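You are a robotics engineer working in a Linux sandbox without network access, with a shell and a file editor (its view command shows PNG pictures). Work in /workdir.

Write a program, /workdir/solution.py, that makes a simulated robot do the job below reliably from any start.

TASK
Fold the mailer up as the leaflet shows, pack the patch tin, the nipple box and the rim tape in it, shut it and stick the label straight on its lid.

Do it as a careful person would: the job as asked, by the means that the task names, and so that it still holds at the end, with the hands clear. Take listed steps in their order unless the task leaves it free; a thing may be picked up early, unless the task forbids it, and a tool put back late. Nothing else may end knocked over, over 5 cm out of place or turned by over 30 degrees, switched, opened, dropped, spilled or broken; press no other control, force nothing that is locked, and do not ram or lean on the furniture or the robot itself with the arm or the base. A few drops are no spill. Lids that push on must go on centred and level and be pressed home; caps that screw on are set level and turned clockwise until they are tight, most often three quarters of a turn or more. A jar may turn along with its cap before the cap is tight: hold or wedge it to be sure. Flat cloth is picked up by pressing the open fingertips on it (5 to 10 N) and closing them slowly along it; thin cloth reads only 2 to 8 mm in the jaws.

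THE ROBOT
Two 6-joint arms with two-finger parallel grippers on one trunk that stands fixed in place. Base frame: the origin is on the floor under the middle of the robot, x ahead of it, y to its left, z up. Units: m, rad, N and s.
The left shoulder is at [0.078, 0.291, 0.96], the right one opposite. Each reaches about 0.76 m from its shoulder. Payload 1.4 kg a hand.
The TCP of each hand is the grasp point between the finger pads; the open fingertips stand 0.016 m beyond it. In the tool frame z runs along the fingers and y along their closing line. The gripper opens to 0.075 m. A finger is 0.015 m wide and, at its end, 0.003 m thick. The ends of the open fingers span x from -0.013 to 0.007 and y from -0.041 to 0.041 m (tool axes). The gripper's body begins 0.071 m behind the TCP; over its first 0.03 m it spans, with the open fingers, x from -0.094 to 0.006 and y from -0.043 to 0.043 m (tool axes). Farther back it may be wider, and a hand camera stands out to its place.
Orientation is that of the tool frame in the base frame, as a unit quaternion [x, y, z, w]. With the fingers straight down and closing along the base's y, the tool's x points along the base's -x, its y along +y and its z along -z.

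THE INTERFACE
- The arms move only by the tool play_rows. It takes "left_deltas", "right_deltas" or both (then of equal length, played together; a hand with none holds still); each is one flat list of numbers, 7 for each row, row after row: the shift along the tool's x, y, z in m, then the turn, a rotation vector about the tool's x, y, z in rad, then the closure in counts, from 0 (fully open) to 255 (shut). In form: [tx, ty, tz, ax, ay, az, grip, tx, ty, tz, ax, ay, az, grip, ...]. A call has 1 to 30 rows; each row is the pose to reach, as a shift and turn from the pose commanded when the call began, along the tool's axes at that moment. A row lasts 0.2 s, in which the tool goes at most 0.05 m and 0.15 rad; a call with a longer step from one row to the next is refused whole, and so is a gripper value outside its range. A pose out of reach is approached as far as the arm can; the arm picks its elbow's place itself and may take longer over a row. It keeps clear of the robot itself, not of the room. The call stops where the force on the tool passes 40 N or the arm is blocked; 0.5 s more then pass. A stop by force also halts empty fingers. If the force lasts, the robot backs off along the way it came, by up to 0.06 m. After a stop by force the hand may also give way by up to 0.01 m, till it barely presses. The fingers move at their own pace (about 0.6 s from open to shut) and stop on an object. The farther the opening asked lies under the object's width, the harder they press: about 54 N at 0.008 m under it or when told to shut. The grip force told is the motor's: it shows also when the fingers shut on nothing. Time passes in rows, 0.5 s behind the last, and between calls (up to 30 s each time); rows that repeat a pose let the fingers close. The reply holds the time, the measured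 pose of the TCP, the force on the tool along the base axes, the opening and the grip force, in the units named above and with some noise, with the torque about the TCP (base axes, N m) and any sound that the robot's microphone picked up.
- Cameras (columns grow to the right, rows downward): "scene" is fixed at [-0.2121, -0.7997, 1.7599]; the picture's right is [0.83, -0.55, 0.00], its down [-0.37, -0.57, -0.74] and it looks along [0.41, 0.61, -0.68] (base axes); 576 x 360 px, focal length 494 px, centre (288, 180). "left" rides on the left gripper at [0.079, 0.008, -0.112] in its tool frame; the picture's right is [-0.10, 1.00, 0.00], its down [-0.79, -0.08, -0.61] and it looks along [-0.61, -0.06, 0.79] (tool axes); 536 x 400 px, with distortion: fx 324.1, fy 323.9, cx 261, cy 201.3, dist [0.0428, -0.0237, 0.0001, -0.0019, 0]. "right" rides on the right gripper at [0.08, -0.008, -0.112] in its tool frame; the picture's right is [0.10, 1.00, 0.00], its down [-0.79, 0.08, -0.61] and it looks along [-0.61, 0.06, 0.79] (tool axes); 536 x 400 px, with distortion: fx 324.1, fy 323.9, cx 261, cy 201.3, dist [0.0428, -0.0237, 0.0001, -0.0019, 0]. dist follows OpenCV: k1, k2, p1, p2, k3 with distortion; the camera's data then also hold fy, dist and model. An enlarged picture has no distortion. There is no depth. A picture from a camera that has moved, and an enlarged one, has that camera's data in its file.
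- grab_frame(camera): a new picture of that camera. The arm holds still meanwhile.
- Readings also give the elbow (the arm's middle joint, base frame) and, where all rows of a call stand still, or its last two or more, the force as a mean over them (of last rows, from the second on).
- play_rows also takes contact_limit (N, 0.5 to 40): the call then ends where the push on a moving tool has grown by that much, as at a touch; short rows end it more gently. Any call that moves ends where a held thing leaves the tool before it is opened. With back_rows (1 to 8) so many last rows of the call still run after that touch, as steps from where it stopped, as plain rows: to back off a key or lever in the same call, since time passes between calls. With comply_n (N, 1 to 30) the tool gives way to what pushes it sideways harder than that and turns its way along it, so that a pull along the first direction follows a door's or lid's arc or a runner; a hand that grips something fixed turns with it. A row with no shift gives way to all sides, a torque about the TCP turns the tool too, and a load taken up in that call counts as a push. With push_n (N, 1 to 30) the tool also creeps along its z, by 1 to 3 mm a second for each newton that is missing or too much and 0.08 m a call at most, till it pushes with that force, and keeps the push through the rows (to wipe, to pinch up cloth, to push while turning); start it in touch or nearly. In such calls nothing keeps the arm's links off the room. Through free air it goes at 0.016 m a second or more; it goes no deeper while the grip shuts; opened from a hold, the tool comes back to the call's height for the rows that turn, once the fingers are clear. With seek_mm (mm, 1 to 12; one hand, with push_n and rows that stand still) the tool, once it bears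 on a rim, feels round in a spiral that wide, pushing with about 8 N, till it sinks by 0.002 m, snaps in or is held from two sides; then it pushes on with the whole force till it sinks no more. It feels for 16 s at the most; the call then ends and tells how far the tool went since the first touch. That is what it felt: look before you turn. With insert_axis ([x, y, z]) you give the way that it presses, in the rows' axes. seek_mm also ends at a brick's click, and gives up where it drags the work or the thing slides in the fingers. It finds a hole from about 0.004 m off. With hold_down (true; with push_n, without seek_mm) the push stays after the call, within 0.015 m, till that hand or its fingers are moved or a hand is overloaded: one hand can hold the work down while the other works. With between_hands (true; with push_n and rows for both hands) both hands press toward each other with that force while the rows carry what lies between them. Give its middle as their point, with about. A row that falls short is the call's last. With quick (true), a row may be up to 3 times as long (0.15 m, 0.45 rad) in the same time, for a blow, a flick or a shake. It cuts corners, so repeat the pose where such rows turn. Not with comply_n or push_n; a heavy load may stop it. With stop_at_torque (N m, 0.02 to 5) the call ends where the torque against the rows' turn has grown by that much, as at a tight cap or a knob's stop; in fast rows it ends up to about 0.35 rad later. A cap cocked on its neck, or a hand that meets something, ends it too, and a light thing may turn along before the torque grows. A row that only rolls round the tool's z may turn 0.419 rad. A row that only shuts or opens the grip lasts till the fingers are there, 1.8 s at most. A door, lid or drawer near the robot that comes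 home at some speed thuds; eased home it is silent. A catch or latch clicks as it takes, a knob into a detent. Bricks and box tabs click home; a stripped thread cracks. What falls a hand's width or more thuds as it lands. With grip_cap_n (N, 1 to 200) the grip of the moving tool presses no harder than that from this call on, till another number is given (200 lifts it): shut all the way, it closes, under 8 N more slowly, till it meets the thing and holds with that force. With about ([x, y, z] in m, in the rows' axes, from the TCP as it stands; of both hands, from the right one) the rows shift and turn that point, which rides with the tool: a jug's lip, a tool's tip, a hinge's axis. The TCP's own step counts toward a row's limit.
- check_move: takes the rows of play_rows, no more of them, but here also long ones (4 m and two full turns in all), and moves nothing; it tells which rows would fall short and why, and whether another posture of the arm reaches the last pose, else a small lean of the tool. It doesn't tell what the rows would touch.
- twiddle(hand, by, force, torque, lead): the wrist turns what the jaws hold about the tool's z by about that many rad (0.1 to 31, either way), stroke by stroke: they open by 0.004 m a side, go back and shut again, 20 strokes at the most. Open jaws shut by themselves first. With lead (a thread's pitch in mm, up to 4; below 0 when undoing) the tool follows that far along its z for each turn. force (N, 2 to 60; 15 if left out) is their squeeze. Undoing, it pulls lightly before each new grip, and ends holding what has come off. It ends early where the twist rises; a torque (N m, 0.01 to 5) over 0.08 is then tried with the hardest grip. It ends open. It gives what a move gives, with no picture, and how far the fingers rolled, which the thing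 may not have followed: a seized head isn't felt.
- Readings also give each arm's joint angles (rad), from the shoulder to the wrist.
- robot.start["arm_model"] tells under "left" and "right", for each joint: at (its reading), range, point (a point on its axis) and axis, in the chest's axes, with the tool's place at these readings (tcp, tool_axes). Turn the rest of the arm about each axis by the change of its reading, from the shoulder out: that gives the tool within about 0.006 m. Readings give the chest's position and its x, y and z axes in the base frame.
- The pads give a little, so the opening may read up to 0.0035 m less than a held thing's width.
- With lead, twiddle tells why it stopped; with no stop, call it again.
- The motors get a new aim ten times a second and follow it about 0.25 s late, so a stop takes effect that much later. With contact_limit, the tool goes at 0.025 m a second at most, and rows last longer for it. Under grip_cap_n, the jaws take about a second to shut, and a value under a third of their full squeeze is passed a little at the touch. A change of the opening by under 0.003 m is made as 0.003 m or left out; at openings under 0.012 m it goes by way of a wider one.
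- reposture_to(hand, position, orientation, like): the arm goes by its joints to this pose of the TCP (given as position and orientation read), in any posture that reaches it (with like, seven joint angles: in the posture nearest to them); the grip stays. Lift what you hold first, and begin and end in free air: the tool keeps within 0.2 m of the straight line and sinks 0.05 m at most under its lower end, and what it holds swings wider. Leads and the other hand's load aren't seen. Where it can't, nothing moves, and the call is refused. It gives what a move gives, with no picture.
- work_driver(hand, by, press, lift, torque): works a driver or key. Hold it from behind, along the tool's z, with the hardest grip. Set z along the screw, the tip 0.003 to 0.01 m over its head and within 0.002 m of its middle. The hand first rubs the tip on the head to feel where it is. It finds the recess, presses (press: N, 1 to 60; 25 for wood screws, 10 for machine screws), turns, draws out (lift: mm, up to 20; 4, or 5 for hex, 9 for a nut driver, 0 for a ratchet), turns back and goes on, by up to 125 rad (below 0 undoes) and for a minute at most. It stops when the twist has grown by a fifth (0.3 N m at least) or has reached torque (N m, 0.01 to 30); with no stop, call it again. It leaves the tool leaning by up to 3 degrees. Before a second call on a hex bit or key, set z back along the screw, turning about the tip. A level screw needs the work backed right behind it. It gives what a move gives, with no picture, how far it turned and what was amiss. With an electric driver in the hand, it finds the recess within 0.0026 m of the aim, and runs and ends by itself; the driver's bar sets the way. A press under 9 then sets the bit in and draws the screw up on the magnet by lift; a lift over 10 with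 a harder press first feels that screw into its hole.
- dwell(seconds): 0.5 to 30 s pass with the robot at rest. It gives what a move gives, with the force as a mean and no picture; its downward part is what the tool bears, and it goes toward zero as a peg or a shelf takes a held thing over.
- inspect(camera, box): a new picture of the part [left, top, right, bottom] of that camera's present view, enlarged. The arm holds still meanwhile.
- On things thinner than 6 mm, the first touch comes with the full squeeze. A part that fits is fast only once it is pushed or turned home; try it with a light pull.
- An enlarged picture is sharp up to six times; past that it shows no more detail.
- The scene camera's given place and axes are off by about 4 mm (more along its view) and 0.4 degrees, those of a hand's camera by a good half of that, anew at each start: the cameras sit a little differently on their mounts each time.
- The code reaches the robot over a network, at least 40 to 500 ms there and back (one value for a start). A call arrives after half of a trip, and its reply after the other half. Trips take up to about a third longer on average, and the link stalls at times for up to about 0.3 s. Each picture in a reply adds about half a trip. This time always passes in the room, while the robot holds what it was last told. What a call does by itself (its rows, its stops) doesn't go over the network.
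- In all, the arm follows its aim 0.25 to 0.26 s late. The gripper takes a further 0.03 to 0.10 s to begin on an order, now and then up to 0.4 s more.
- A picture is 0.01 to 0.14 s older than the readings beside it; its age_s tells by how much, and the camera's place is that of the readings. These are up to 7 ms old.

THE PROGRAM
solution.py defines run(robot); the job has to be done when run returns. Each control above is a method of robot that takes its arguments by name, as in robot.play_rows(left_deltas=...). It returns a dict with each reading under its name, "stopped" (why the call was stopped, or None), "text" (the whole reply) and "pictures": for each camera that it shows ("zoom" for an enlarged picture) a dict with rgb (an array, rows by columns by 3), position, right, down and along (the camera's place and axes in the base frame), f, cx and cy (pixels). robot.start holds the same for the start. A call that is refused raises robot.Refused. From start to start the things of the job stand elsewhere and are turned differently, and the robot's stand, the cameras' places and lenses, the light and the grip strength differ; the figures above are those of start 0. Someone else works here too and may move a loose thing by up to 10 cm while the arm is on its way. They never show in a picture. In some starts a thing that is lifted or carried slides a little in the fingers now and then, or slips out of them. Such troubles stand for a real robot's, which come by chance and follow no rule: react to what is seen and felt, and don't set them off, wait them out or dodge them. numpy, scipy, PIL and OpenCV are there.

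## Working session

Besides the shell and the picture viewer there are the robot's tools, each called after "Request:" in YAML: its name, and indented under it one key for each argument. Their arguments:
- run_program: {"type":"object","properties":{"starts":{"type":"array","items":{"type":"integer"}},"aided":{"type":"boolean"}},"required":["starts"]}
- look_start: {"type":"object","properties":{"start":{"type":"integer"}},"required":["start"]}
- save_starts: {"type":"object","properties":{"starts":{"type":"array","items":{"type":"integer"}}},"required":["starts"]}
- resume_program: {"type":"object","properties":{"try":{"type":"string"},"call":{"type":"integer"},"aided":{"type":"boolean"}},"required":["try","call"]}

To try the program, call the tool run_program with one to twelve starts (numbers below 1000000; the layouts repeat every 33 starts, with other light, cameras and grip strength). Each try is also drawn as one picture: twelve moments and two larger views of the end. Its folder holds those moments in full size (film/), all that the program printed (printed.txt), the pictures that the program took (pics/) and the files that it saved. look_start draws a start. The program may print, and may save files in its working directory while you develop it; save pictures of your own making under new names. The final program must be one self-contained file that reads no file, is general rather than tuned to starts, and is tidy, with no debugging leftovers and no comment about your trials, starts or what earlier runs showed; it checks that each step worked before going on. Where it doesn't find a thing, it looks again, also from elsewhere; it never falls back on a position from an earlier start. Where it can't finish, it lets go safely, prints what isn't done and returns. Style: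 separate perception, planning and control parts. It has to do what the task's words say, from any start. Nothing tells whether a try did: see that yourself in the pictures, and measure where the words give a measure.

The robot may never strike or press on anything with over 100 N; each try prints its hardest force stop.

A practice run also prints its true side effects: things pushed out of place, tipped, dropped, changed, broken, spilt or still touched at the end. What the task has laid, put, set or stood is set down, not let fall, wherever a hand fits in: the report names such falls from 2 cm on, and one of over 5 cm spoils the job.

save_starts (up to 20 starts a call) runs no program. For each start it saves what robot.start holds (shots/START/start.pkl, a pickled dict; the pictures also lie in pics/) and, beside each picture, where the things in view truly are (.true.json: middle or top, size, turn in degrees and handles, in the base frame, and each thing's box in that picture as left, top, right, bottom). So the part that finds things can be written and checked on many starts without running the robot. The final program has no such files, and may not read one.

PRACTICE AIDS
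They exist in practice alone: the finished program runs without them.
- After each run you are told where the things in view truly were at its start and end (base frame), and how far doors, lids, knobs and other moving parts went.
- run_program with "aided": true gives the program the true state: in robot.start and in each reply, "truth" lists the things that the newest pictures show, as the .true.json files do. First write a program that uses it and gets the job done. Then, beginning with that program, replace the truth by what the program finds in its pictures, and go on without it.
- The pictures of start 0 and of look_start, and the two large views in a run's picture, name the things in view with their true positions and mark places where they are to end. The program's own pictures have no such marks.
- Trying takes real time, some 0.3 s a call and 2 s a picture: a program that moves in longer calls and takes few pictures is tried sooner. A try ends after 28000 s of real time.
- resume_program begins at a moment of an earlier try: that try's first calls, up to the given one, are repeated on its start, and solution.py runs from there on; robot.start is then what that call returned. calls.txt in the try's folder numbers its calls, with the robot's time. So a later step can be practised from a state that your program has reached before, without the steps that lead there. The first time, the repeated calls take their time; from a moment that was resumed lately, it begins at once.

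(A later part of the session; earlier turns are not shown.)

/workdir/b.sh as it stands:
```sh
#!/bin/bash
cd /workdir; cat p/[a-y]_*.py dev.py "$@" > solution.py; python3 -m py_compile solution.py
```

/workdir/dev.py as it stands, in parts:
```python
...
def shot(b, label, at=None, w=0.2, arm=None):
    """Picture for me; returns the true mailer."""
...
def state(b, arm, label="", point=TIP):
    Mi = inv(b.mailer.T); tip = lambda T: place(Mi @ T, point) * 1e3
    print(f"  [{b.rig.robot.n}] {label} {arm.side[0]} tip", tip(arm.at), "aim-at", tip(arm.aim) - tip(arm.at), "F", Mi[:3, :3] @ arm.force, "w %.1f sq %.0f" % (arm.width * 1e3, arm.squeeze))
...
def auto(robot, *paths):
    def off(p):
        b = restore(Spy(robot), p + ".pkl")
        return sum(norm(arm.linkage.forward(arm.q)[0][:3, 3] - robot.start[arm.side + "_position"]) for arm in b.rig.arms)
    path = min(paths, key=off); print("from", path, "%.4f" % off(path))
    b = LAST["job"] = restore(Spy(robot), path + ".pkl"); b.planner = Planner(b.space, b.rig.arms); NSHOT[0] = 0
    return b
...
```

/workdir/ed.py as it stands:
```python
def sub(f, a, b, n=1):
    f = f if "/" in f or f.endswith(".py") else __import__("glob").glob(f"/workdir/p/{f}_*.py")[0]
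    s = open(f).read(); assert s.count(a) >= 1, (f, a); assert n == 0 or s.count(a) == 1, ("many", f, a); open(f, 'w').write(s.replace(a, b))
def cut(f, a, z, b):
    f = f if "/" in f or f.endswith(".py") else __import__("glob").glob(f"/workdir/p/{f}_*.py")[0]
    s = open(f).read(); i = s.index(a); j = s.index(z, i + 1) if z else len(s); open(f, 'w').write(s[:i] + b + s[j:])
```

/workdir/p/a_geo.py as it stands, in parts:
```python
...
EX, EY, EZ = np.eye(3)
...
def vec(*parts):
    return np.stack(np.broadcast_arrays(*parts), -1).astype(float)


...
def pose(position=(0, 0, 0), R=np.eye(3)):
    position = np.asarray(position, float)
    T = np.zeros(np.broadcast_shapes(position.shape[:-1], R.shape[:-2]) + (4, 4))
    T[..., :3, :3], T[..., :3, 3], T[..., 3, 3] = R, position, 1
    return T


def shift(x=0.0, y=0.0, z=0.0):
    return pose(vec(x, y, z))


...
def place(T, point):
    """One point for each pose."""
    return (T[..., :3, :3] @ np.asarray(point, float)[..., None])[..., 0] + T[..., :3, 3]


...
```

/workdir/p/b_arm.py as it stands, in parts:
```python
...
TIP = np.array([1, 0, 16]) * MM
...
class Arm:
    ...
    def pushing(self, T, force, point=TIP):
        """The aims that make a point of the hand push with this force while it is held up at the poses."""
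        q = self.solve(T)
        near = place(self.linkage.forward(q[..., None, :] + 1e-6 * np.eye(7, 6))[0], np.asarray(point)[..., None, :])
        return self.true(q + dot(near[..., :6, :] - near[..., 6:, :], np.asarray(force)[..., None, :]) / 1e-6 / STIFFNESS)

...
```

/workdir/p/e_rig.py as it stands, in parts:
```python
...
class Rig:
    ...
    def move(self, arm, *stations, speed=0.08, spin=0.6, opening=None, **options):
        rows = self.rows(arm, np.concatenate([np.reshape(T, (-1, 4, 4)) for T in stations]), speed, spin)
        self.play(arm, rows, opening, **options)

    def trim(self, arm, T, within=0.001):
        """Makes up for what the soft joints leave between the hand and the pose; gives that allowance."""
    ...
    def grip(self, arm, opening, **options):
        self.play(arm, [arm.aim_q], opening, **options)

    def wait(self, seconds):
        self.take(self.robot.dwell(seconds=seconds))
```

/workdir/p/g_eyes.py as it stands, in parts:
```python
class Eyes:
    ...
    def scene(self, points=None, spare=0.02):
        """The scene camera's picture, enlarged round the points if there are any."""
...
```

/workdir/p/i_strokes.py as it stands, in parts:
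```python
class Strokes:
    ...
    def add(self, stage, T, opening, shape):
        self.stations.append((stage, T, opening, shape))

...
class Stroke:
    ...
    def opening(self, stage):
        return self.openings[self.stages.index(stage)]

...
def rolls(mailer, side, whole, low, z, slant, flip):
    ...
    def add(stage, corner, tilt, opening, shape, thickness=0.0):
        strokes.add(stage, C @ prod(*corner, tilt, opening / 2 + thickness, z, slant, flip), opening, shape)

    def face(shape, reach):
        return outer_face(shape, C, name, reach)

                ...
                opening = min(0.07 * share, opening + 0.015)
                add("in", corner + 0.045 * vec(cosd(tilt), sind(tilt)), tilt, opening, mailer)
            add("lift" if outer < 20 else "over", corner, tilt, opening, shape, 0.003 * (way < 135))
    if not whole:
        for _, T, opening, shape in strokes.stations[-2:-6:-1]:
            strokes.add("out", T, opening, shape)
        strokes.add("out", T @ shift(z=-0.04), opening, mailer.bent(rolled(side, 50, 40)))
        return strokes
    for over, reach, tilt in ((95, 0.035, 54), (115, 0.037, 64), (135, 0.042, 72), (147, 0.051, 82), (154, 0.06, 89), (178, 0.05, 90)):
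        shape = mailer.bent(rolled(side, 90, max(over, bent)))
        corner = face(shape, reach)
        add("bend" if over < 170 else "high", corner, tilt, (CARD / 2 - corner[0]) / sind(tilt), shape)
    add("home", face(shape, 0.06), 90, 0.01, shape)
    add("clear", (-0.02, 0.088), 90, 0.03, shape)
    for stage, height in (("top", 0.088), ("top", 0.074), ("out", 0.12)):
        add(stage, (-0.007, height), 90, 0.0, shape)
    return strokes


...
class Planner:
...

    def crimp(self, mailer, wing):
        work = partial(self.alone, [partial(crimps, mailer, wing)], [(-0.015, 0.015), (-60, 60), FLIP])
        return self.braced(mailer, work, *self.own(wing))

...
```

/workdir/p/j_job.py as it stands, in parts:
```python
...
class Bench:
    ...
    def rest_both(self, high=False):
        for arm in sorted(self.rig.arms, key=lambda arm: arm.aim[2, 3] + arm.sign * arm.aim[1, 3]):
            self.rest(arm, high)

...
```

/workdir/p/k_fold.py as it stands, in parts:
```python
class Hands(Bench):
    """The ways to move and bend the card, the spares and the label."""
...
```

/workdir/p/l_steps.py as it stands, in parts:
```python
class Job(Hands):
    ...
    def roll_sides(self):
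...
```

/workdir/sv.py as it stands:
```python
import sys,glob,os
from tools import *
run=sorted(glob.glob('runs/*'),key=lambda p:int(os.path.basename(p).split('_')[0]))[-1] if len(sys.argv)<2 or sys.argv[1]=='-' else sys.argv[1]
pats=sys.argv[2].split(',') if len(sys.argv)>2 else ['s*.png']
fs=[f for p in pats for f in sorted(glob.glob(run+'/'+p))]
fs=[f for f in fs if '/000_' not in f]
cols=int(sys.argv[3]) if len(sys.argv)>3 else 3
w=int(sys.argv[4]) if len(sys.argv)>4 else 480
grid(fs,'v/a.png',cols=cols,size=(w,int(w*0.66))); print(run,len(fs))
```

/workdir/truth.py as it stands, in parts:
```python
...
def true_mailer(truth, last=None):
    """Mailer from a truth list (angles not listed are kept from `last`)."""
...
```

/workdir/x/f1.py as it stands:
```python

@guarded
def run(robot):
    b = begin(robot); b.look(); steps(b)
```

```bash
cd /workdir && cat runs/087_start4/log.txt | cut -c1-200; head -5 runs/087_start4/trace.txt
```

```text
from 079_start4/s28 0.0003
roll right iR [0.025, 20, 0.281] room 14 | left beL [0.793, 38, -0.405] room 16 
  [372] before: true front=84 feR=90 beR=90 oR=90 tR=89 iR=64 feL=80 beL=87 at 386.9,75.8,3.7 
  [378] wait: true front=84 feR=90 beR=90 oR=90 tR=75 iR=106 feL=80 beL=85 at 387.0,72.1,4.8 
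  [381]  r tip [ 84.1 -24.7  21.2] aim-at [  2.9  -6.  -11.4] F [ 2.5 -5.3 22.9] w 8.8 sq 32
  [382] slid: true front=84 feR=90 beR=90 oR=90 tR=76 iR=104 feL=80 beL=85 at 387.7,71.8,5.3 
  [385]  r tip [ 80.1 -24.4  89.9] aim-at [-0.2  0.5  0. ] F [ 0.2 -0.1  0.6] w 0.0 sq 41
  [386] above: true feR=90 beR=90 oR=90 tR=76 iR=103 feL=80 beL=84 at 388.1,71.8,5.4 
  [387] TEXT heard: click, click
  [387]  r tip [ 80.6 -24.6  72.3] aim-at [  8.9 -13.8 -11.2] F [ 1.1 -0.9 20.7] w 0.0 sq 42
  [388] pressed: true feR=90 beR=90 oR=90 tR=94 iR=86 feL=80 beL=84 at 388.6,71.8,5.4 
  [394] let go: true feR=90 oR=90 tR=93 iR=86 feL=80 beL=80 at 395.2,69.1,8.3 
[401] t=844 s7: at 406.1,66.7,7.7 front=91 back=89 feR=88 beR=84 oR=87 tR=78 iR=87 feL=83 beL=84 0.65 WRONG tR=93
lead left front [0.4, 0.633, 0.162] room 24  at 380.0,-20.0,0.0 
[418] t=891 s8: at 380.9,-18.7,0.2 front=93 back=90 feL=84 beL=85 0.70 
roll left iL [-0.011, -24, -0.208] room 9 | right oR [0.006, 37, 0.202] room 16 at 380.9,-18.7,0.2 
  [442] before: true feR=90 beR=90 oR=90 tR=94 iR=87 feL=90 beL=90 oL=90 tL=99 iL=52 at 371.1,-24.0,0.2 
  [447] wait: true feR=90 beR=90 oR=90 tR=94 iR=87 feL=90 beL=90 oL=90 tL=69 iL=111 at 369.9,-19.6,0.4 
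  [450]  l tip [-83.3 -10.7  16.2] aim-at [-3.6 -6.2 -5.3] F [-1.4 -2.1 10.7] w 10.2 sq 8
  [451] slid: true feR=90 beR=90 oR=90 tR=94 iR=87 feL=90 beL=90 oL=90 tL=69 iL=110 at 369.9,-19.3,0.4 
  [454]  l tip [-79.8 -10.9  91. ] aim-at [-0.1  0.1 -0.7] F [0.7 1.3 0.5] w 10.0 sq 0
  [455] above: true feR=90 beR=90 oR=90 tR=94 iR=87 feL=90 beL=90 oL=90 tL=69 iL=110 at 369.9,-19.3,0.4 
  [456]  l tip [-81.5 -12.   75.9] aim-at [ -8.7 -12.8 -12.8] F [-1.7 -2.  24.7] w 0.0 sq 33
  [457] pressed: true feR=90 beR=90 oR=90 tR=94 iR=87 feL=90 beL=90 oL=90 tL=70 iL=109 at 369.9,-19.3,0.4 
  [463] let go: true feR=90 beR=90 oR=90 tR=93 iR=87 feL=90 tL=69 iL=109 at 370.9,-34.2,-0.1 
[470] t=976 s15: at 382.6,-18.9,0.3 front=89 back=88 feL=79 beL=79 oL=89 tL=68 iL=70 0.66 
349 [0.393, 0.072, 0.731] -84.0 0 iR=4 tR=18 feL=80 feR=82 oR=45
350 [0.393, 0.072, 0.731] -84.0 0 iR=4 tR=18 feR=82 oR=45 feL=80 beR=80
351 [0.393, 0.072, 0.731] -84.0 0 iR=4 tR=18 feR=82 oR=45 feL=80 beR=80
352 [0.393, 0.072, 0.731] -84.0 0 beL=80 feL=80 back=74 front=84 iR=4
356 [0.393, 0.072, 0.731] -84.0 0 beL=80 feL=80 back=74 front=84 iR=4
```

```bash
cd /workdir && ls runs/087_start4/pics | tail -12; sed -n 1,95p p/c_model.py; python3 sv.py runs/087_start4 's1[0-5]*.png' 3 520
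```

```text
506_zoom.json
506_zoom.png
508_zoom.json
508_zoom.png
514_zoom.json
514_zoom.png
519_zoom.json
519_zoom.png
520_left.json
520_left.png
521_right.json
521_right.png

# ---------------------------------------------------------------- model of the mailer
# Its frame: x to its right, y to its back, z up, from the middle of the base panel.
# A panel's frame: x from its crease outward, y out of its inner face, z along the crease.

CARD = 3 * MM
SIDES = (1, -1)


class Panel:
    def __init__(self, parent, crease, outward, outline):
        self.parent = parent
        out = vec(*outward, 0)
        self.flat = pose(vec(*crease, 0) * MM, np.stack([out, EZ, np.cross(out, EZ)], 1))
        shape = apply(inv(self.flat), vec(*np.array(outline).T, 0) * MM)[:, [0, 2]]
        self.shape = shape if cv2.contourArea(shape.astype(np.float32) * 1000, True) > 0 else shape[::-1]
        self.length, self.low, self.high = shape[:, 0].max(), shape[:, 1].min(), shape[:, 1].max()
        face = grid(np.arange(shape[:, 0].min() + 0.008, self.length, 0.012), np.arange(self.low + 0.008, self.high, 0.012)).T
        self.points = self.lift(np.vstack([rim_points(self.shape, 0.008)[0], face[inside(self.shape, face)]]))

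    @staticmethod
    def lift(points, height=0.0):
        return vec(points[..., 0], height, points[..., 1])


def cut_blank():
    """The die line in mm. Panels at the sides are named with their side: 1 right, -1 left."""
    def whole(half):
        return half + [(-x, y) for x, y in half[::-1] if x]

    panels = {
        "base": Panel(None, (0, 0), (1, 0), whole([(88.2, -56.5), (88.2, 56.5)])),
        "front": Panel("base", (0, -56.5), (0, -1),
                       whole([(84.8, -56.5), (84.8, -129.2), (11, -129.2), (9.3, -123.4), (5.3, -119.5), (0, -118.2)])),
        "back": Panel("base", (0, 56.5), (0, 1), whole([(84.8, 56.5), (84.8, 129.2)])),
        "lid": Panel("back", (0, 129.2), (0, 1), whole([(76.6, 129.2), (76.6, 237.5)])),
        "flap": Panel("lid", (0, 237.5), (0, 1),
                      whole([(71.9, 237.5), (71.9, 283), (70.5, 291), (65.4, 299), (58, 303.8), (50, 305.3)]))}
    ear = [(84.8, 60), (132, 60), (136, 64), (136, 111), (111, 125.2), (84.8, 127)]
    wing = [(76.6, 131.8), (87, 133.3), (94.2, 135.8), (107.5, 143), (117.5, 151.6), (129.2, 164.2), (139.5, 178.3),
            (139.5, 209.5), (76.6, 231.5)]
    strips = {"outer": [(88.2, 56.4), (93, 57.7), (161.3, 57.7)], "top": [(161.3, 53.5), (168, 53.3)],
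              "inner": [(168, 53.3), (237, 50.5), (237, 41), (239.5, 38.5), (239.5, 21), (237, 18.5)]}
    for side in SIDES:
        for wall, end in (("front", -1), ("back", 1)):
            panels[wall + " ear", side] = Panel(wall, (84.8 * side, 88 * end), (side, 0), np.array(ear) * [side, end])
        panels["wing", side] = Panel("lid", (76.6 * side, 194), (side, 0), np.array(wing) * [side, 1])
        parent = "base"
        for name, half in strips.items():
            outline = np.array(half + [(x, -y) for x, y in half[::-1]]) * [side, 1]
            panels[name, side] = Panel(parent, (half[0][0] * side, 0), (side, 0), outline)
            parent = name, side
    return panels


PANELS = cut_blank()
CREASES = list(PANELS)[1:]
SLOT = np.array([(78.6, 18.5), (78.6, 41), (83.4, 41), (83.4, 18.5)]) * MM
LINKS = {name: inv(PANELS[PANELS[name].parent].flat) @ PANELS[name].flat for name in CREASES}


class Mailer:
    """The mailer's pose and fold angles."""

    def __init__(self, T, angles=None):
        self.T = T
        self.angles = angles or dict.fromkeys(CREASES, 0.0)

    def __getitem__(self, name):
        return self.angles[name]

    def bent(self, changes, T=None):
        return Mailer(self.T if T is None else T, {**self.angles, **changes})

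    def frames(self):
        frames = {"base": self.T @ PANELS["base"].flat}
        for name in CREASES:
            frames[name] = frames[PANELS[name].parent] @ LINKS[name] @ turn(EZ, self.angles[name])
        return frames

    def frame(self, name):
        if name == "base":
            return self.T @ PANELS["base"].flat
        return self.crease(name) @ turn(EZ, self.angles[name])

    def crease(self, name):
        """The panel's frame as if it were not folded."""
        return self.frame(PANELS[name].parent) @ LINKS[name]

    def points(self):
        return self.parted([])[1]

    def parted(self, names):
        """Points on these panels, and points on all others."""
        points = {name: apply(frame, PANELS[name].points) for name, frame in self.frames().items()}
runs/087_start4 6
```

View /workdir/v/a.png

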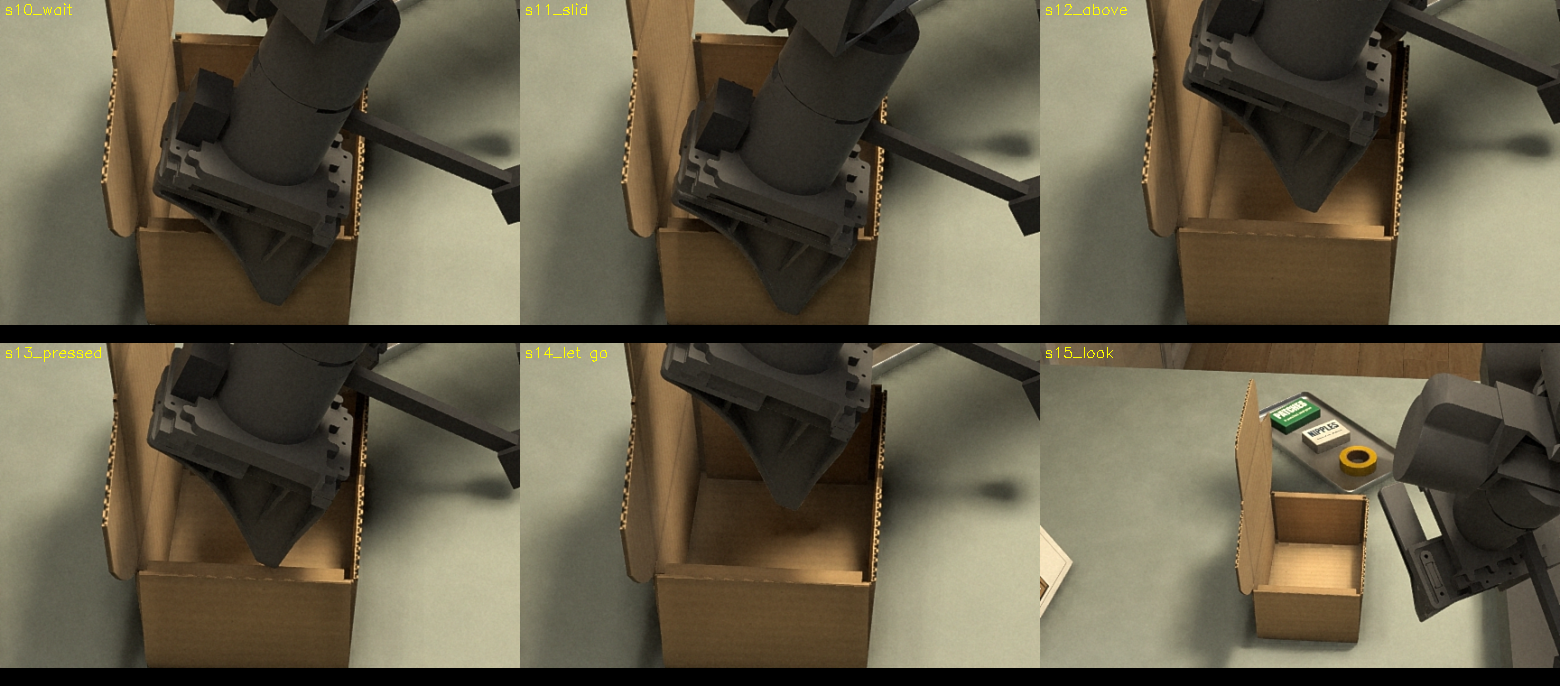

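```bash
cd /workdir && grep -n -A32 'def roll(self, stroke)' runs/079_start10/solution.py | sed -n 14,34p | cut -c1-170; for s in 4 10 21 29; do echo "-- $s"; grep -a 'click\|before\|home\|let go\|seat' runs/079_start$s/log.txt | sed -E 's/ (fe|be)[LR]=[0-9-]+//g; s/ at .*//' | head -14; done; ls x/; for d in runs/08[01]*; do echo $d; sed -E 's/ (fe|be)[LR]=[0-9-]+//g; s/ at [0-9].*//' $d/log.txt | head -30 | cut -c1-130; done
```

```text
2259-            rig.move(hold.arm, hold.arm.pushing(upright, -5 * EZ), speed=0.03, spin=0.2)
2260-            self.follow(stroke, "bend")
2261-            shot(self, "before")  # dev
2262-            clicked = "home" in stroke.stages and self.seat_tabs(stroke)
2263-            self.follow(stroke, "out")
2264-        self.mailer = hold.shapes[-1] if clicked else self.mailer.bent(rolled(side, 50, 106 if "home" in stroke.stages else 40))
2265-        self.look(*lineage(stroke.panel), "front", "back")
2266-
2267-    def seat_tabs(self, stroke):
2268-        """Pinches the doubled wall, ever tighter, and strokes it down till both tabs have clicked; tells whether they have."""
2269-        rig, arm, (high,), (home,) = self.rig, stroke.arm, stroke["high"], stroke["home"]
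2270-        rig.clicks = 0
2271-        for width in (0.009, 0.008, 0.007, 0.006):
2272-            rig.move(arm, high, speed=0.02, opening=0.014, grip_cap_n=200)
2273-            rig.grip(arm, width)
2274-            rig.move(arm, home, speed=0.015, contact_limit=22)
2275-            state(self, arm); shot(self, f"slid{width}")  # dev
2276-            rig.grip(arm, 0.014)
2277-            if rig.clicks > 1:
2278-                break
-- 4
  [333] before: true front=84 oR=86 tR=43 iR=9
  [371] before: true front=84 oR=90 tR=89 iR=69
  [428] before: true front=85 oR=90 tR=62 iR=97
  [485] before: true front=79 oR=89 tR=60 iR=97
  [543] before: true front=68 oR=52 tR=43 iR=71
  [602] before: true front=81 oR=80 tR=-20 iR=130
    self.until("a side wall does not click home", lambda: self.mailer["outer", side] > 76,
<run_path>.Trouble: a side wall does not click home
-- 10
  [341] before: true front=83 oR=88 iR=7
  [378] before: true front=86 oR=90 tR=98 iR=59
  [391] TEXT heard: click, click
  [486] before: true oR=90 tR=82 iR=99 oL=89 tL=98 iL=59
  [494] TEXT heard: click, click
-- 21
  [417] before: true front=82 oR=84 tR=48 iR=3
  [456] before: true front=82 oR=89 tR=71 iR=87
  [512] before: true front=91 back=78 oR=89 tR=53 iR=104
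    self.until("a side wall does not click home", lambda: self.mailer["outer", side] > 76,
-- 29
  [306] before: true front=83 oR=88 tR=36 iR=4
  [343] before: true front=86 oR=90 tR=98 iR=60
  [346] TEXT heard: click, click
  [475] before: true oR=90 tR=83 iR=98 oL=89 tL=98 iL=53
  [533] before: true oR=90 tR=83 iR=97 oL=88 tL=66 iL=92
  [536] TEXT heard: click, click
body.py
cal.py
f0.py
f1.py
f2.py
f3.py
f4.py
f5.py
g1.py
g2.py
g3.py
h1.py
h2.py
h3.py
h4.py
h5.py
h6.py
k1.py
k2.py
k3.py
lab.py
lsh.py
m1.py
m10.py
m2.py
m3.py
m4.py
m5.py
m6.py
m7.py
m8.py
m9.py
r1.py
r2.py
rp.py
s1.py
s2.py
s3.py
runs/080_start4
from 079_start4/s28 0.0004
roll right iR [0.021, 23, 0.246] room 15 | left beL [0.764, 38, -0.072] room 16 
  [370] before: true front=84 oR=90 tR=89 iR=63
  [373]  r tip [ 72.3 -21.4  22.4] aim-at [ 6.2 -4.7 -0.1] F [-0.8  1.1 -0.1] w 35.4 sq 0
  [374] trimmed: true front=84 oR=90 tR=90 iR=66
  [375]  r tip [ 83.9 -22.7  24.5] aim-at [ 6.5 -3.2  0.5] F [-4.1  2.9  0.1] w 8.5 sq 41
  [376] closed: true front=84 oR=90 tR=68 iR=112
  [377]  r tip [ 87.4 -23.2  20.4] aim-at [ 21.2 -11.8 -12.1] F [-4.7 -3.1 20.9] w 8.7 sq 42
  [378] loaded: true front=84 oR=90 tR=68 iR=112
  [379]  r tip [ 92.  -26.8  12.2] aim-at [16.6 -8.2 -3.9] F [-1.5 -0.7  2.9] w 21.8 sq 1
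  [380] dragged: true front=84 oR=90 tR=69 iR=108
  [381]  r tip [ 90.9 -26.8  22.4] aim-at [-0.5  0.9  2.6] F [-2.4  2.  -4.7] w 8.7 sq 39
  [382] closed: true front=84 oR=90 tR=69 iR=111 oL=2
  [383]  r tip [ 96.9 -26.1  11.8] aim-at [ 20.5 -11.3  -4.8] F [-4.9  2.4  6.1] w 8.7 sq 38
  [384] loaded: true front=84 oR=90 tR=71 iR=109
  [385]  r tip [102.7 -28.8  10. ] aim-at [14.8 -8.6 -3.1] F [-1.  -0.2  2. ] w 21.8 sq 1
  [386] dragged: true front=83 oR=90 tR=74 iR=106
  [387]  r tip [ 94.2 -29.   21.6] aim-at [-3.8  3.   3.4] F [ 0.7 -1.2 -4.7] w 8.7 sq 37
  [388] closed: true front=82 oR=90 tR=72 iR=108 oL=3
  [389]  r tip [101.2 -29.4  10.1] aim-at [ 25.  -10.5  -4.2] F [-5.4  2.1  4.4] w 8.7 sq 38
  [390] loaded: true front=82 oR=90 tR=74 iR=106
  [391]  r tip [106.1 -30.2   9.3] aim-at [20.1 -9.7 -3.4] F [-1.9  0.8  2.6] w 21.9 sq 1
  [392] dragged: true front=82 oR=90 tR=74 iR=106
  [396] out: true oR=90 tR=74 iR=106
  [400] let go: true oR=90 tR=74 iR=106
[406] t=850 s14:
runs/081_start4
A [-0.2  1.2 -0.4] [ 0.2  0.   0.1  0.  -0.2 -0.2] t=1.9
B [-1.1 -0.3 -0.1] [-0.1 -0.2  0.2 -0.1 -0.  -0.3] t=4.2
A [-0.1  0.5  0.2] [-0.2 -0.1  0.   0.  -0.4  0. ] t=6.6
synced [0.2 0.4 0.4] [-0.2  0.  -0.1  0.1 -0.4  0. ] t=7.5
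A [0.1 0.4 0.4] [-0.2 -0.  -0.1  0.1 -0.4 -0. ] t=8.5
B [-1.2  0.4 -0.1] [ 0.1 -0.4  0.5 -0.3  0.3 -0.1] t=10.9
A [-0.6  0.2 -0.6] [-0.2  0.1  0.1  0.1 -0.3 -0. ] t=13.2
spoilt [-3.9 14.4  2.5] [ 3.8 -0.8  0.1  1.8  2.4  6. ] t=14.2
A [-3.8 14.5  2.5] [ 3.8 -0.7  0.1  1.8  2.4  6. ] t=15.1
B [-12.2   8.7   6.3] [ 1.4 -4.5  3.3  0.6  3.8  2.1] t=17.5
A [-4.4 14.5  3.3] [ 4.  -1.1  0.2  1.9  2.7  6.3] t=19.8
synced [-0.5  0.1  0. ] [ 0.1  0.1 -0.1  0.3  0.2  0.1] t=20.8
A [-0.2  0.2  0.1] [ 0.1 -0.   0.   0.1  0.1  0.2] t=21.8
B [-0.9  0.4  0.2] [-0.  -0.4  0.6 -0.4  0.  -0.1] t=24.1
A [ 0.9  1.4 -0.8] [ 0.2  0.4 -0.2  0.  -0.3  0.1] t=26.5
spoilt [-1.7  2.3 -0.3] [ 0.4 -0.5  0.6 -0.1  0.   0.2] t=28.0
synced [ 0.1  0.8 -0.2] [ 0.1 -0.1  0.1 -0.1 -0.1  0.1] t=28.9
0.0461
A [-0.2  0.1 -0.3] [-0.  -0.1  0.2 -0.1 -0.   0.2] t=30.0
B [-1.2  0.4 -0. ] [ 0.1 -0.1 -0.1  0.4  0.2 -0.3] t=32.4
A [-0.3  0.7 -0.6] [-0.1 -0.1  0.2 -0.1 -0.4  0. ] t=34.7
```

```bash
cd /workdir && cat > x/r2.py <<'E'

def seat_tabs(self, stroke):
    rig, arm, (high,), (home,) = self.rig, stroke.arm, stroke["high"], stroke["home"]; side = stroke.panel[1]
    def rep(l):
        self.eyes.scene(place(self.mailer.T, vec(0, 0, 0.04))[None], 0.12); t = true_mailer(rig.robot.last, self.mailer)
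        state(self, arm, "%-8s o %.1f t %.1f b %.1f" % (l, t["outer", side], t["top", side], t["top", side] + t["inner", side]))
    allowance = rig.trim(arm, stroke["bend"][-1], 0.002)
    rig.move(arm, allowance @ shift(z=0.005) @ high, speed=0.015, opening=0, grip_cap_n=40); rep("closed")
    felt = pose((place(arm.at, TIP) - place(high, TIP)) * [1, 1, 0])
    rig.move(arm, felt @ arm.pushing(high, -4 * EZ), speed=0.015); rep("loaded")
    for cap in (20, 14, 10, 7, 5, 3):
        rig.grip(arm, 0, grip_cap_n=cap); rep(f"cap{cap}")
    rig.move(arm, felt @ arm.pushing(home, -3 * EZ), speed=0.015); rep("slid")
    rig.grip(arm, stroke.opening("clear")); rep("open")
    rig.move(arm, felt @ high, felt @ stroke["clear"])
    if not rig.clicks:
        above, top = felt @ stroke["top"]
        rig.move(arm, above, opening=0, grip_cap_n=30)
        allowance = rig.trim(arm, above)
        rig.move(arm, allowance @ top, allowance @ arm.pushing(top, -8 * EZ), speed=0.02); rep("pressed")
        rig.move(arm, allowance @ top)
    rig.move(arm, stroke["out"])
Hands.seat_tabs = seat_tabs
@guarded
def run(robot):
    b = auto(robot, "079_start4/s28", "079_start21/s34", "079_start29/s34"); b.rig.wait(0.5); b.rest_both()
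    b.roll_sides()
E
./b.sh x/r2.py
```

```text
(no output)
```

Request:
resume_program:
  try: "079_start4"
  call: 348
  aided: true

```text
start 4: the program ran to its end; ended at 974 s after 143 calls; force stops 0; side effects: none; picture: runs/088_start4/film.png
truly, at the start (base frame, m): mailer middle [0.334, 0.095, 0.731], turned -122.0 degrees; patch tin middle [0.413, -0.346, 0.742], turned -125.0 degrees; mailer inside top [0.337, 0.093, 0.733], turned -122.0 degrees; nipple box middle [0.356, -0.303, 0.742], turned -134.0 degrees; rim tape middle [0.3, -0.253, 0.742], turned -129.0 degrees; label middle [0.264, 0.411, 0.805], turned -86.0 degrees; spares tray middle [0.355, -0.3, 0.736], turned -129.0 degrees; mailer right lid wing middle [0.435, -0.09, 0.731], turned to 0.0 degrees (shut 90.0, open 0.0); mailer right back ear middle [0.354, -0.047, 0.731], turned to 0.0 degrees (shut 90.0, open 0.0); mailer right inner wall middle [0.226, -0.078, 0.731], turned to 0.0 degrees (shut 90.0, open 0.0); mailer right wall top middle [0.247, -0.045, 0.731], turned to 0.0 degrees (shut 90.0, open 0.0); mailer right outer wall middle [0.268, -0.011, 0.731], turned to -0.0 degrees (shut 90.0, open 0.0); mailer right front ear middle [0.198, 0.05, 0.731], turned to -0.0 degrees (shut 90.0, open 0.0); mailer front wall middle [0.255, 0.144, 0.731], turned to 0.0 degrees (shut 90.0, open 0.0); mailer lid middle [0.491, -0.002, 0.731], turned to -0.0 degrees (shut 90.0, open 0.0); mailer back wall middle [0.413, 0.046, 0.731], turned to -0.0 degrees (shut 90.0, open 0.0)
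truly, at the end (base frame, m): mailer middle [0.371, -0.014, 0.731], turned -93.0 degrees; patch tin middle [0.432, -0.373, 0.742], turned -132.0 degrees; mailer inside top [0.375, -0.014, 0.733], turned -93.0 degrees; nipple box middle [0.38, -0.323, 0.742], turned -141.0 degrees; rim tape middle [0.331, -0.267, 0.742], turned -136.0 degrees; label middle [0.264, 0.411, 0.805], turned -86.0 degrees; mailer right lid wing middle [0.424, -0.121, 0.859], turned to 0.2 degrees (shut 90.0, open 0.0); mailer right wall top middle [0.367, -0.099, 0.805], turned to 84.8 degrees (shut 90.0, open 0.0); mailer tuck flap middle [0.431, -0.017, 0.947], turned to -0.0 degrees (shut 90.0, open 0.0); mailer right front ear middle [0.335, -0.098, 0.767], turned to 89.5 degrees (shut 90.0, open 0.0); mailer right outer wall middle [0.367, -0.103, 0.768], turned to 89.6 degrees (shut 90.0, open 0.0); mailer right inner wall middle [0.367, -0.096, 0.769], turned to 94.6 degrees (shut 90.0, open 0.0); mailer lid middle [0.429, -0.017, 0.859], turned to -0.3 degrees (shut 90.0, open 0.0); mailer right back ear middle [0.398, -0.101, 0.767], turned to 89.5 degrees (shut 90.0, open 0.0); spares tray middle [0.38, -0.32, 0.736], turned -136.0 degrees; label feeder middle [0.301, 0.414, 0.767], turned -86.0 degrees
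truly, parts that move: mailer right lid wing turns from 90 (shut) to 0 (open) degrees: 0 at the start, 0 to 0.2 on the way, 0.2 at the end; mailer right back ear turns from 90 (shut) to 0 (open) degrees: 0 at the start, 0 to 90 on the way, 89.5 at the end; mailer right inner wall turns from 90 (shut) to 0 (open) degrees: 0 at the start, 0 to 110.2 on the way, 94.6 at the end; mailer right wall top turns from 90 (shut) to 0 (open) degrees: 0 at the start, 0 to 90 on the way, 84.8 at the end; mailer right outer wall turns from 90 (shut) to 0 (open) degrees: -0 at the start, -0 to 90.3 on the way, 89.6 at the end; mailer right front ear turns from 90 (shut) to 0 (open) degrees: -0 at the start, -0 to 90.1 on the way, 89.5 at the end; mailer front wall turns from 90 (shut) to 0 (open) degrees: 0 at the start, 0 to 89.5 on the way, 89.2 at the end; mailer lid turns from 90 (shut) to 0 (open) degrees: -0 at the start, -0.6 to -0 on the way, -0.3 at the end
real 354 s, cpu 48 s
```

```bash
cd /workdir && cat runs/088_start4/log.txt | cut -c1-200
```

```text
from 079_start4/s28 0.0003
roll right iR [0.025, 20, 0.281] room 14 | left beL [0.793, 38, -0.405] room 16 
  [372] before: true front=84 feR=90 beR=90 oR=90 tR=89 iR=63 feL=80 beL=86 at 385.9,76.1,4.1 
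  [376] closed   o 90.0 t 69.9 b 180.1 r tip [ 83.1 -25.   28.1] aim-at [ 7.  -5.   0.4] F [-0.7  1.7 -3.2] w 8.8 sq 24
  [378] loaded   o 90.0 t 70.7 b 180.1 r tip [ 83.1 -26.2  24.5] aim-at [ 4.  -4.8 -4.8] F [-2.4  1.5  9. ] w 8.7 sq 42
  [380] cap20    o 90.0 t 70.7 b 180.1 r tip [ 82.9 -26.5  24.3] aim-at [ 4.1 -4.5 -4.6] F [ 0.  -0.5  6.7] w 8.7 sq 41
  [382] cap14    o 90.0 t 70.7 b 180.1 r tip [ 82.9 -26.5  24.3] aim-at [ 4.1 -4.5 -4.6] F [-1.2 -0.3  6.2] w 8.7 sq 41
  [384] cap10    o 90.0 t 70.7 b 180.1 r tip [ 82.9 -26.5  24.3] aim-at [ 4.1 -4.5 -4.6] F [-1.8  0.5  6.3] w 8.7 sq 41
  [386] cap7     o 90.0 t 70.7 b 180.1 r tip [ 82.9 -26.5  24.3] aim-at [ 4.1 -4.5 -4.6] F [-1.3  0.7  6.9] w 8.7 sq 42
  [388] cap5     o 90.0 t 70.7 b 180.1 r tip [ 82.9 -26.5  24.3] aim-at [ 4.1 -4.5 -4.6] F [-0.4 -0.1  8. ] w 8.7 sq 41
  [390] cap3     o 90.0 t 70.7 b 180.1 r tip [ 82.9 -26.5  24.3] aim-at [ 4.1 -4.5 -4.6] F [0.1 0.3 7.3] w 8.7 sq 41
  [392] slid     o 90.1 t 71.1 b 180.1 r tip [ 83.1 -26.6  22.3] aim-at [  1.9  -2.9 -11.1] F [ 1.7 -3.1 24.8] w 8.7 sq 41
  [394] open     o 89.9 t 72.1 b 179.2 r tip [ 85.9 -30.8  11.6] aim-at [-0.9  1.3 -0.5] F [ 1.5 -0.4  0.2] w 29.6 sq 0
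  [397] TEXT heard: click, click
  [398] pressed  o 90.3 t 87.0 b 180.4 r tip [ 80.5 -26.4  73.5] aim-at [  7.5 -10.1  -9.5] F [ 1.  -3.3 16.9] w 0.0 sq 47
  [404] let go: true feR=90 oR=90 tR=86 iR=93 feL=80 beL=80 at 398.3,68.0,10.5 
[411] t=841 s3: at 410.1,66.0,10.0 front=90 back=91 feR=89 beR=84 oR=87 tR=79 iR=88 feL=83 beL=83 0.66 WRONG tR=86
lead left front [0.423, 8, 0.624] room 30  at 380.0,-20.0,-4.0 
[427] t=887 s4: at 381.9,-18.1,-3.4 front=93 back=92 feL=84 beL=84 0.71 
roll left iL [-0.011, -25, -0.214] room 8 | right oR [0.005, 38, 0.84] room 16 at 381.9,-18.1,-3.4 
  [451] before: true feR=90 beR=90 oR=90 tR=86 iR=94 feL=90 beL=90 oL=90 tL=99 iL=51 at 369.9,-24.1,-3.2 
  [455] closed   o 89.8 t 74.7 b 180.2 l tip [-86.4 -13.   28.3] aim-at [-5.5 -4.4  0.1] F [-0.3 -2.  -2.7] w 9.0 sq 26
  [457] loaded   o 89.9 t 75.4 b 180.2 l tip [-86.9 -13.8  24. ] aim-at [-3.3 -5.5 -3.3] F [1.6 1.1 9.6] w 8.7 sq 41
  [459] cap20    o 89.8 t 75.4 b 180.2 l tip [-87.  -13.8  24. ] aim-at [-3.2 -5.5 -3.3] F [1.5 1.  9. ] w 8.7 sq 40
  [461] cap14    o 89.8 t 75.4 b 180.2 l tip [-87.  -13.8  24. ] aim-at [-3.2 -5.5 -3.3] F [1.4 1.2 9.7] w 8.7 sq 42
  [463] cap10    o 89.8 t 75.4 b 180.2 l tip [-87.  -13.8  24. ] aim-at [-3.2 -5.5 -3.3] F [2.  0.1 9.5] w 8.7 sq 41
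  [465] cap7     o 89.8 t 75.4 b 180.2 l tip [-87.  -13.8  24. ] aim-at [-3.2 -5.5 -3.3] F [1.3 0.6 9.3] w 8.7 sq 41
  [467] cap5     o 89.8 t 75.4 b 180.2 l tip [-87.  -13.8  24. ] aim-at [-3.2 -5.5 -3.3] F [1.9 1.6 9.8] w 8.7 sq 41
  [469] cap3     o 89.8 t 75.4 b 180.2 l tip [-87.1 -13.7  24. ] aim-at [-3.2 -5.6 -3.3] F [1.2 0.4 9.8] w 8.7 sq 41
  [471] slid     o 90.1 t 76.1 b 180.2 l tip [-87.9 -14.8  20.9] aim-at [-0.3 -2.8 -9. ] F [-1.9 -6.2 28.6] w 8.7 sq 41
  [473] open     o 89.7 t 78.4 b 179.3 l tip [-89.6 -17.7  12.3] aim-at [ 1.4  0.1 -0.3] F [ 0.5 -0.7  1.2] w 29.6 sq 0
  [477] TEXT heard: click, click
  [478] pressed  o 90.3 t 90.9 b 180.4 l tip [-84.7 -13.6  75. ] aim-at [ -6.3 -12.4  -9.2] F [ 0.7 -0.7 16.9] w 0.0 sq 45
  [484] let go: true feR=90 beR=90 oR=90 tR=85 iR=95 oL=90 tL=90 iL=90 at 370.9,-14.3,-2.7 
[491] t=973 s7: at 382.1,-16.1,-2.8 front=93 back=91 feL=84 beL=82 oL=89 tL=67 iL=68 0.67 
```

```bash
cd /workdir && PYTHONPATH=/workdir python3 - <<'E'
from ed import *
cut('k', "    def seat_tabs(self, stroke):", "    def crimp(", '''    def seat_tabs(self, stroke):
        """Closes the double wall and strokes it down, so that its tabs find the slots, and presses on its top till they click."""
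        rig, arm, (high,), (home,) = self.rig, stroke.arm, stroke["high"], stroke["home"]
        felt = rig.trim(arm, stroke["bend"][-1], 0.002)
        for tries_left, squeeze in zip((3, 2, 1, 0), (18, 40, 14, 40)):
            rig.move(arm, felt @ high, speed=0.015, opening=0, grip_cap_n=squeeze)
            felt = pose((place(arm.at, TIP) - place(high, TIP)) * [1, 1, 0])
            rig.move(arm, felt @ arm.pushing(home, -3 * EZ), speed=0.015)
            state(self, arm); shot(self, "slid")  # dev
            rig.grip(arm, stroke.opening("clear"))
            rig.move(arm, felt @ high, felt @ stroke["clear"])
            above, top = felt @ stroke["top"]
            rig.move(arm, above, opening=0, grip_cap_n=30)
            allowance = rig.trim(arm, above)
            rig.move(arm, allowance @ top, allowance @ arm.pushing(top, -9 * EZ), speed=0.02)
            state(self, arm); shot(self, "pressed")  # dev
            rig.move(arm, allowance @ top, above)
            if rig.clicks or not tries_left:
                break
            rig.move(arm, felt @ stroke["clear"], opening=stroke.opening("clear"))
            rig.move(arm, shift(z=-0.04) @ arm.aim, contact_limit=8)
            if place(arm.at, TIP)[2] > place(top, TIP)[2] - 0.018:
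                break
        rig.move(arm, stroke["out"])

''')
sub('i', "(154, 0.06, 89), (178, 0.05, 90)):", "(154, 0.06, 89), (178, 0.046, 90)):")
sub('i', 'add("home", face(shape, 0.06), 90, 0.01, shape)', 'add("home", face(shape, 0.059), 90, 0.01, shape)')
E
./b.sh x/f1.py
```

```text
(no output)
```

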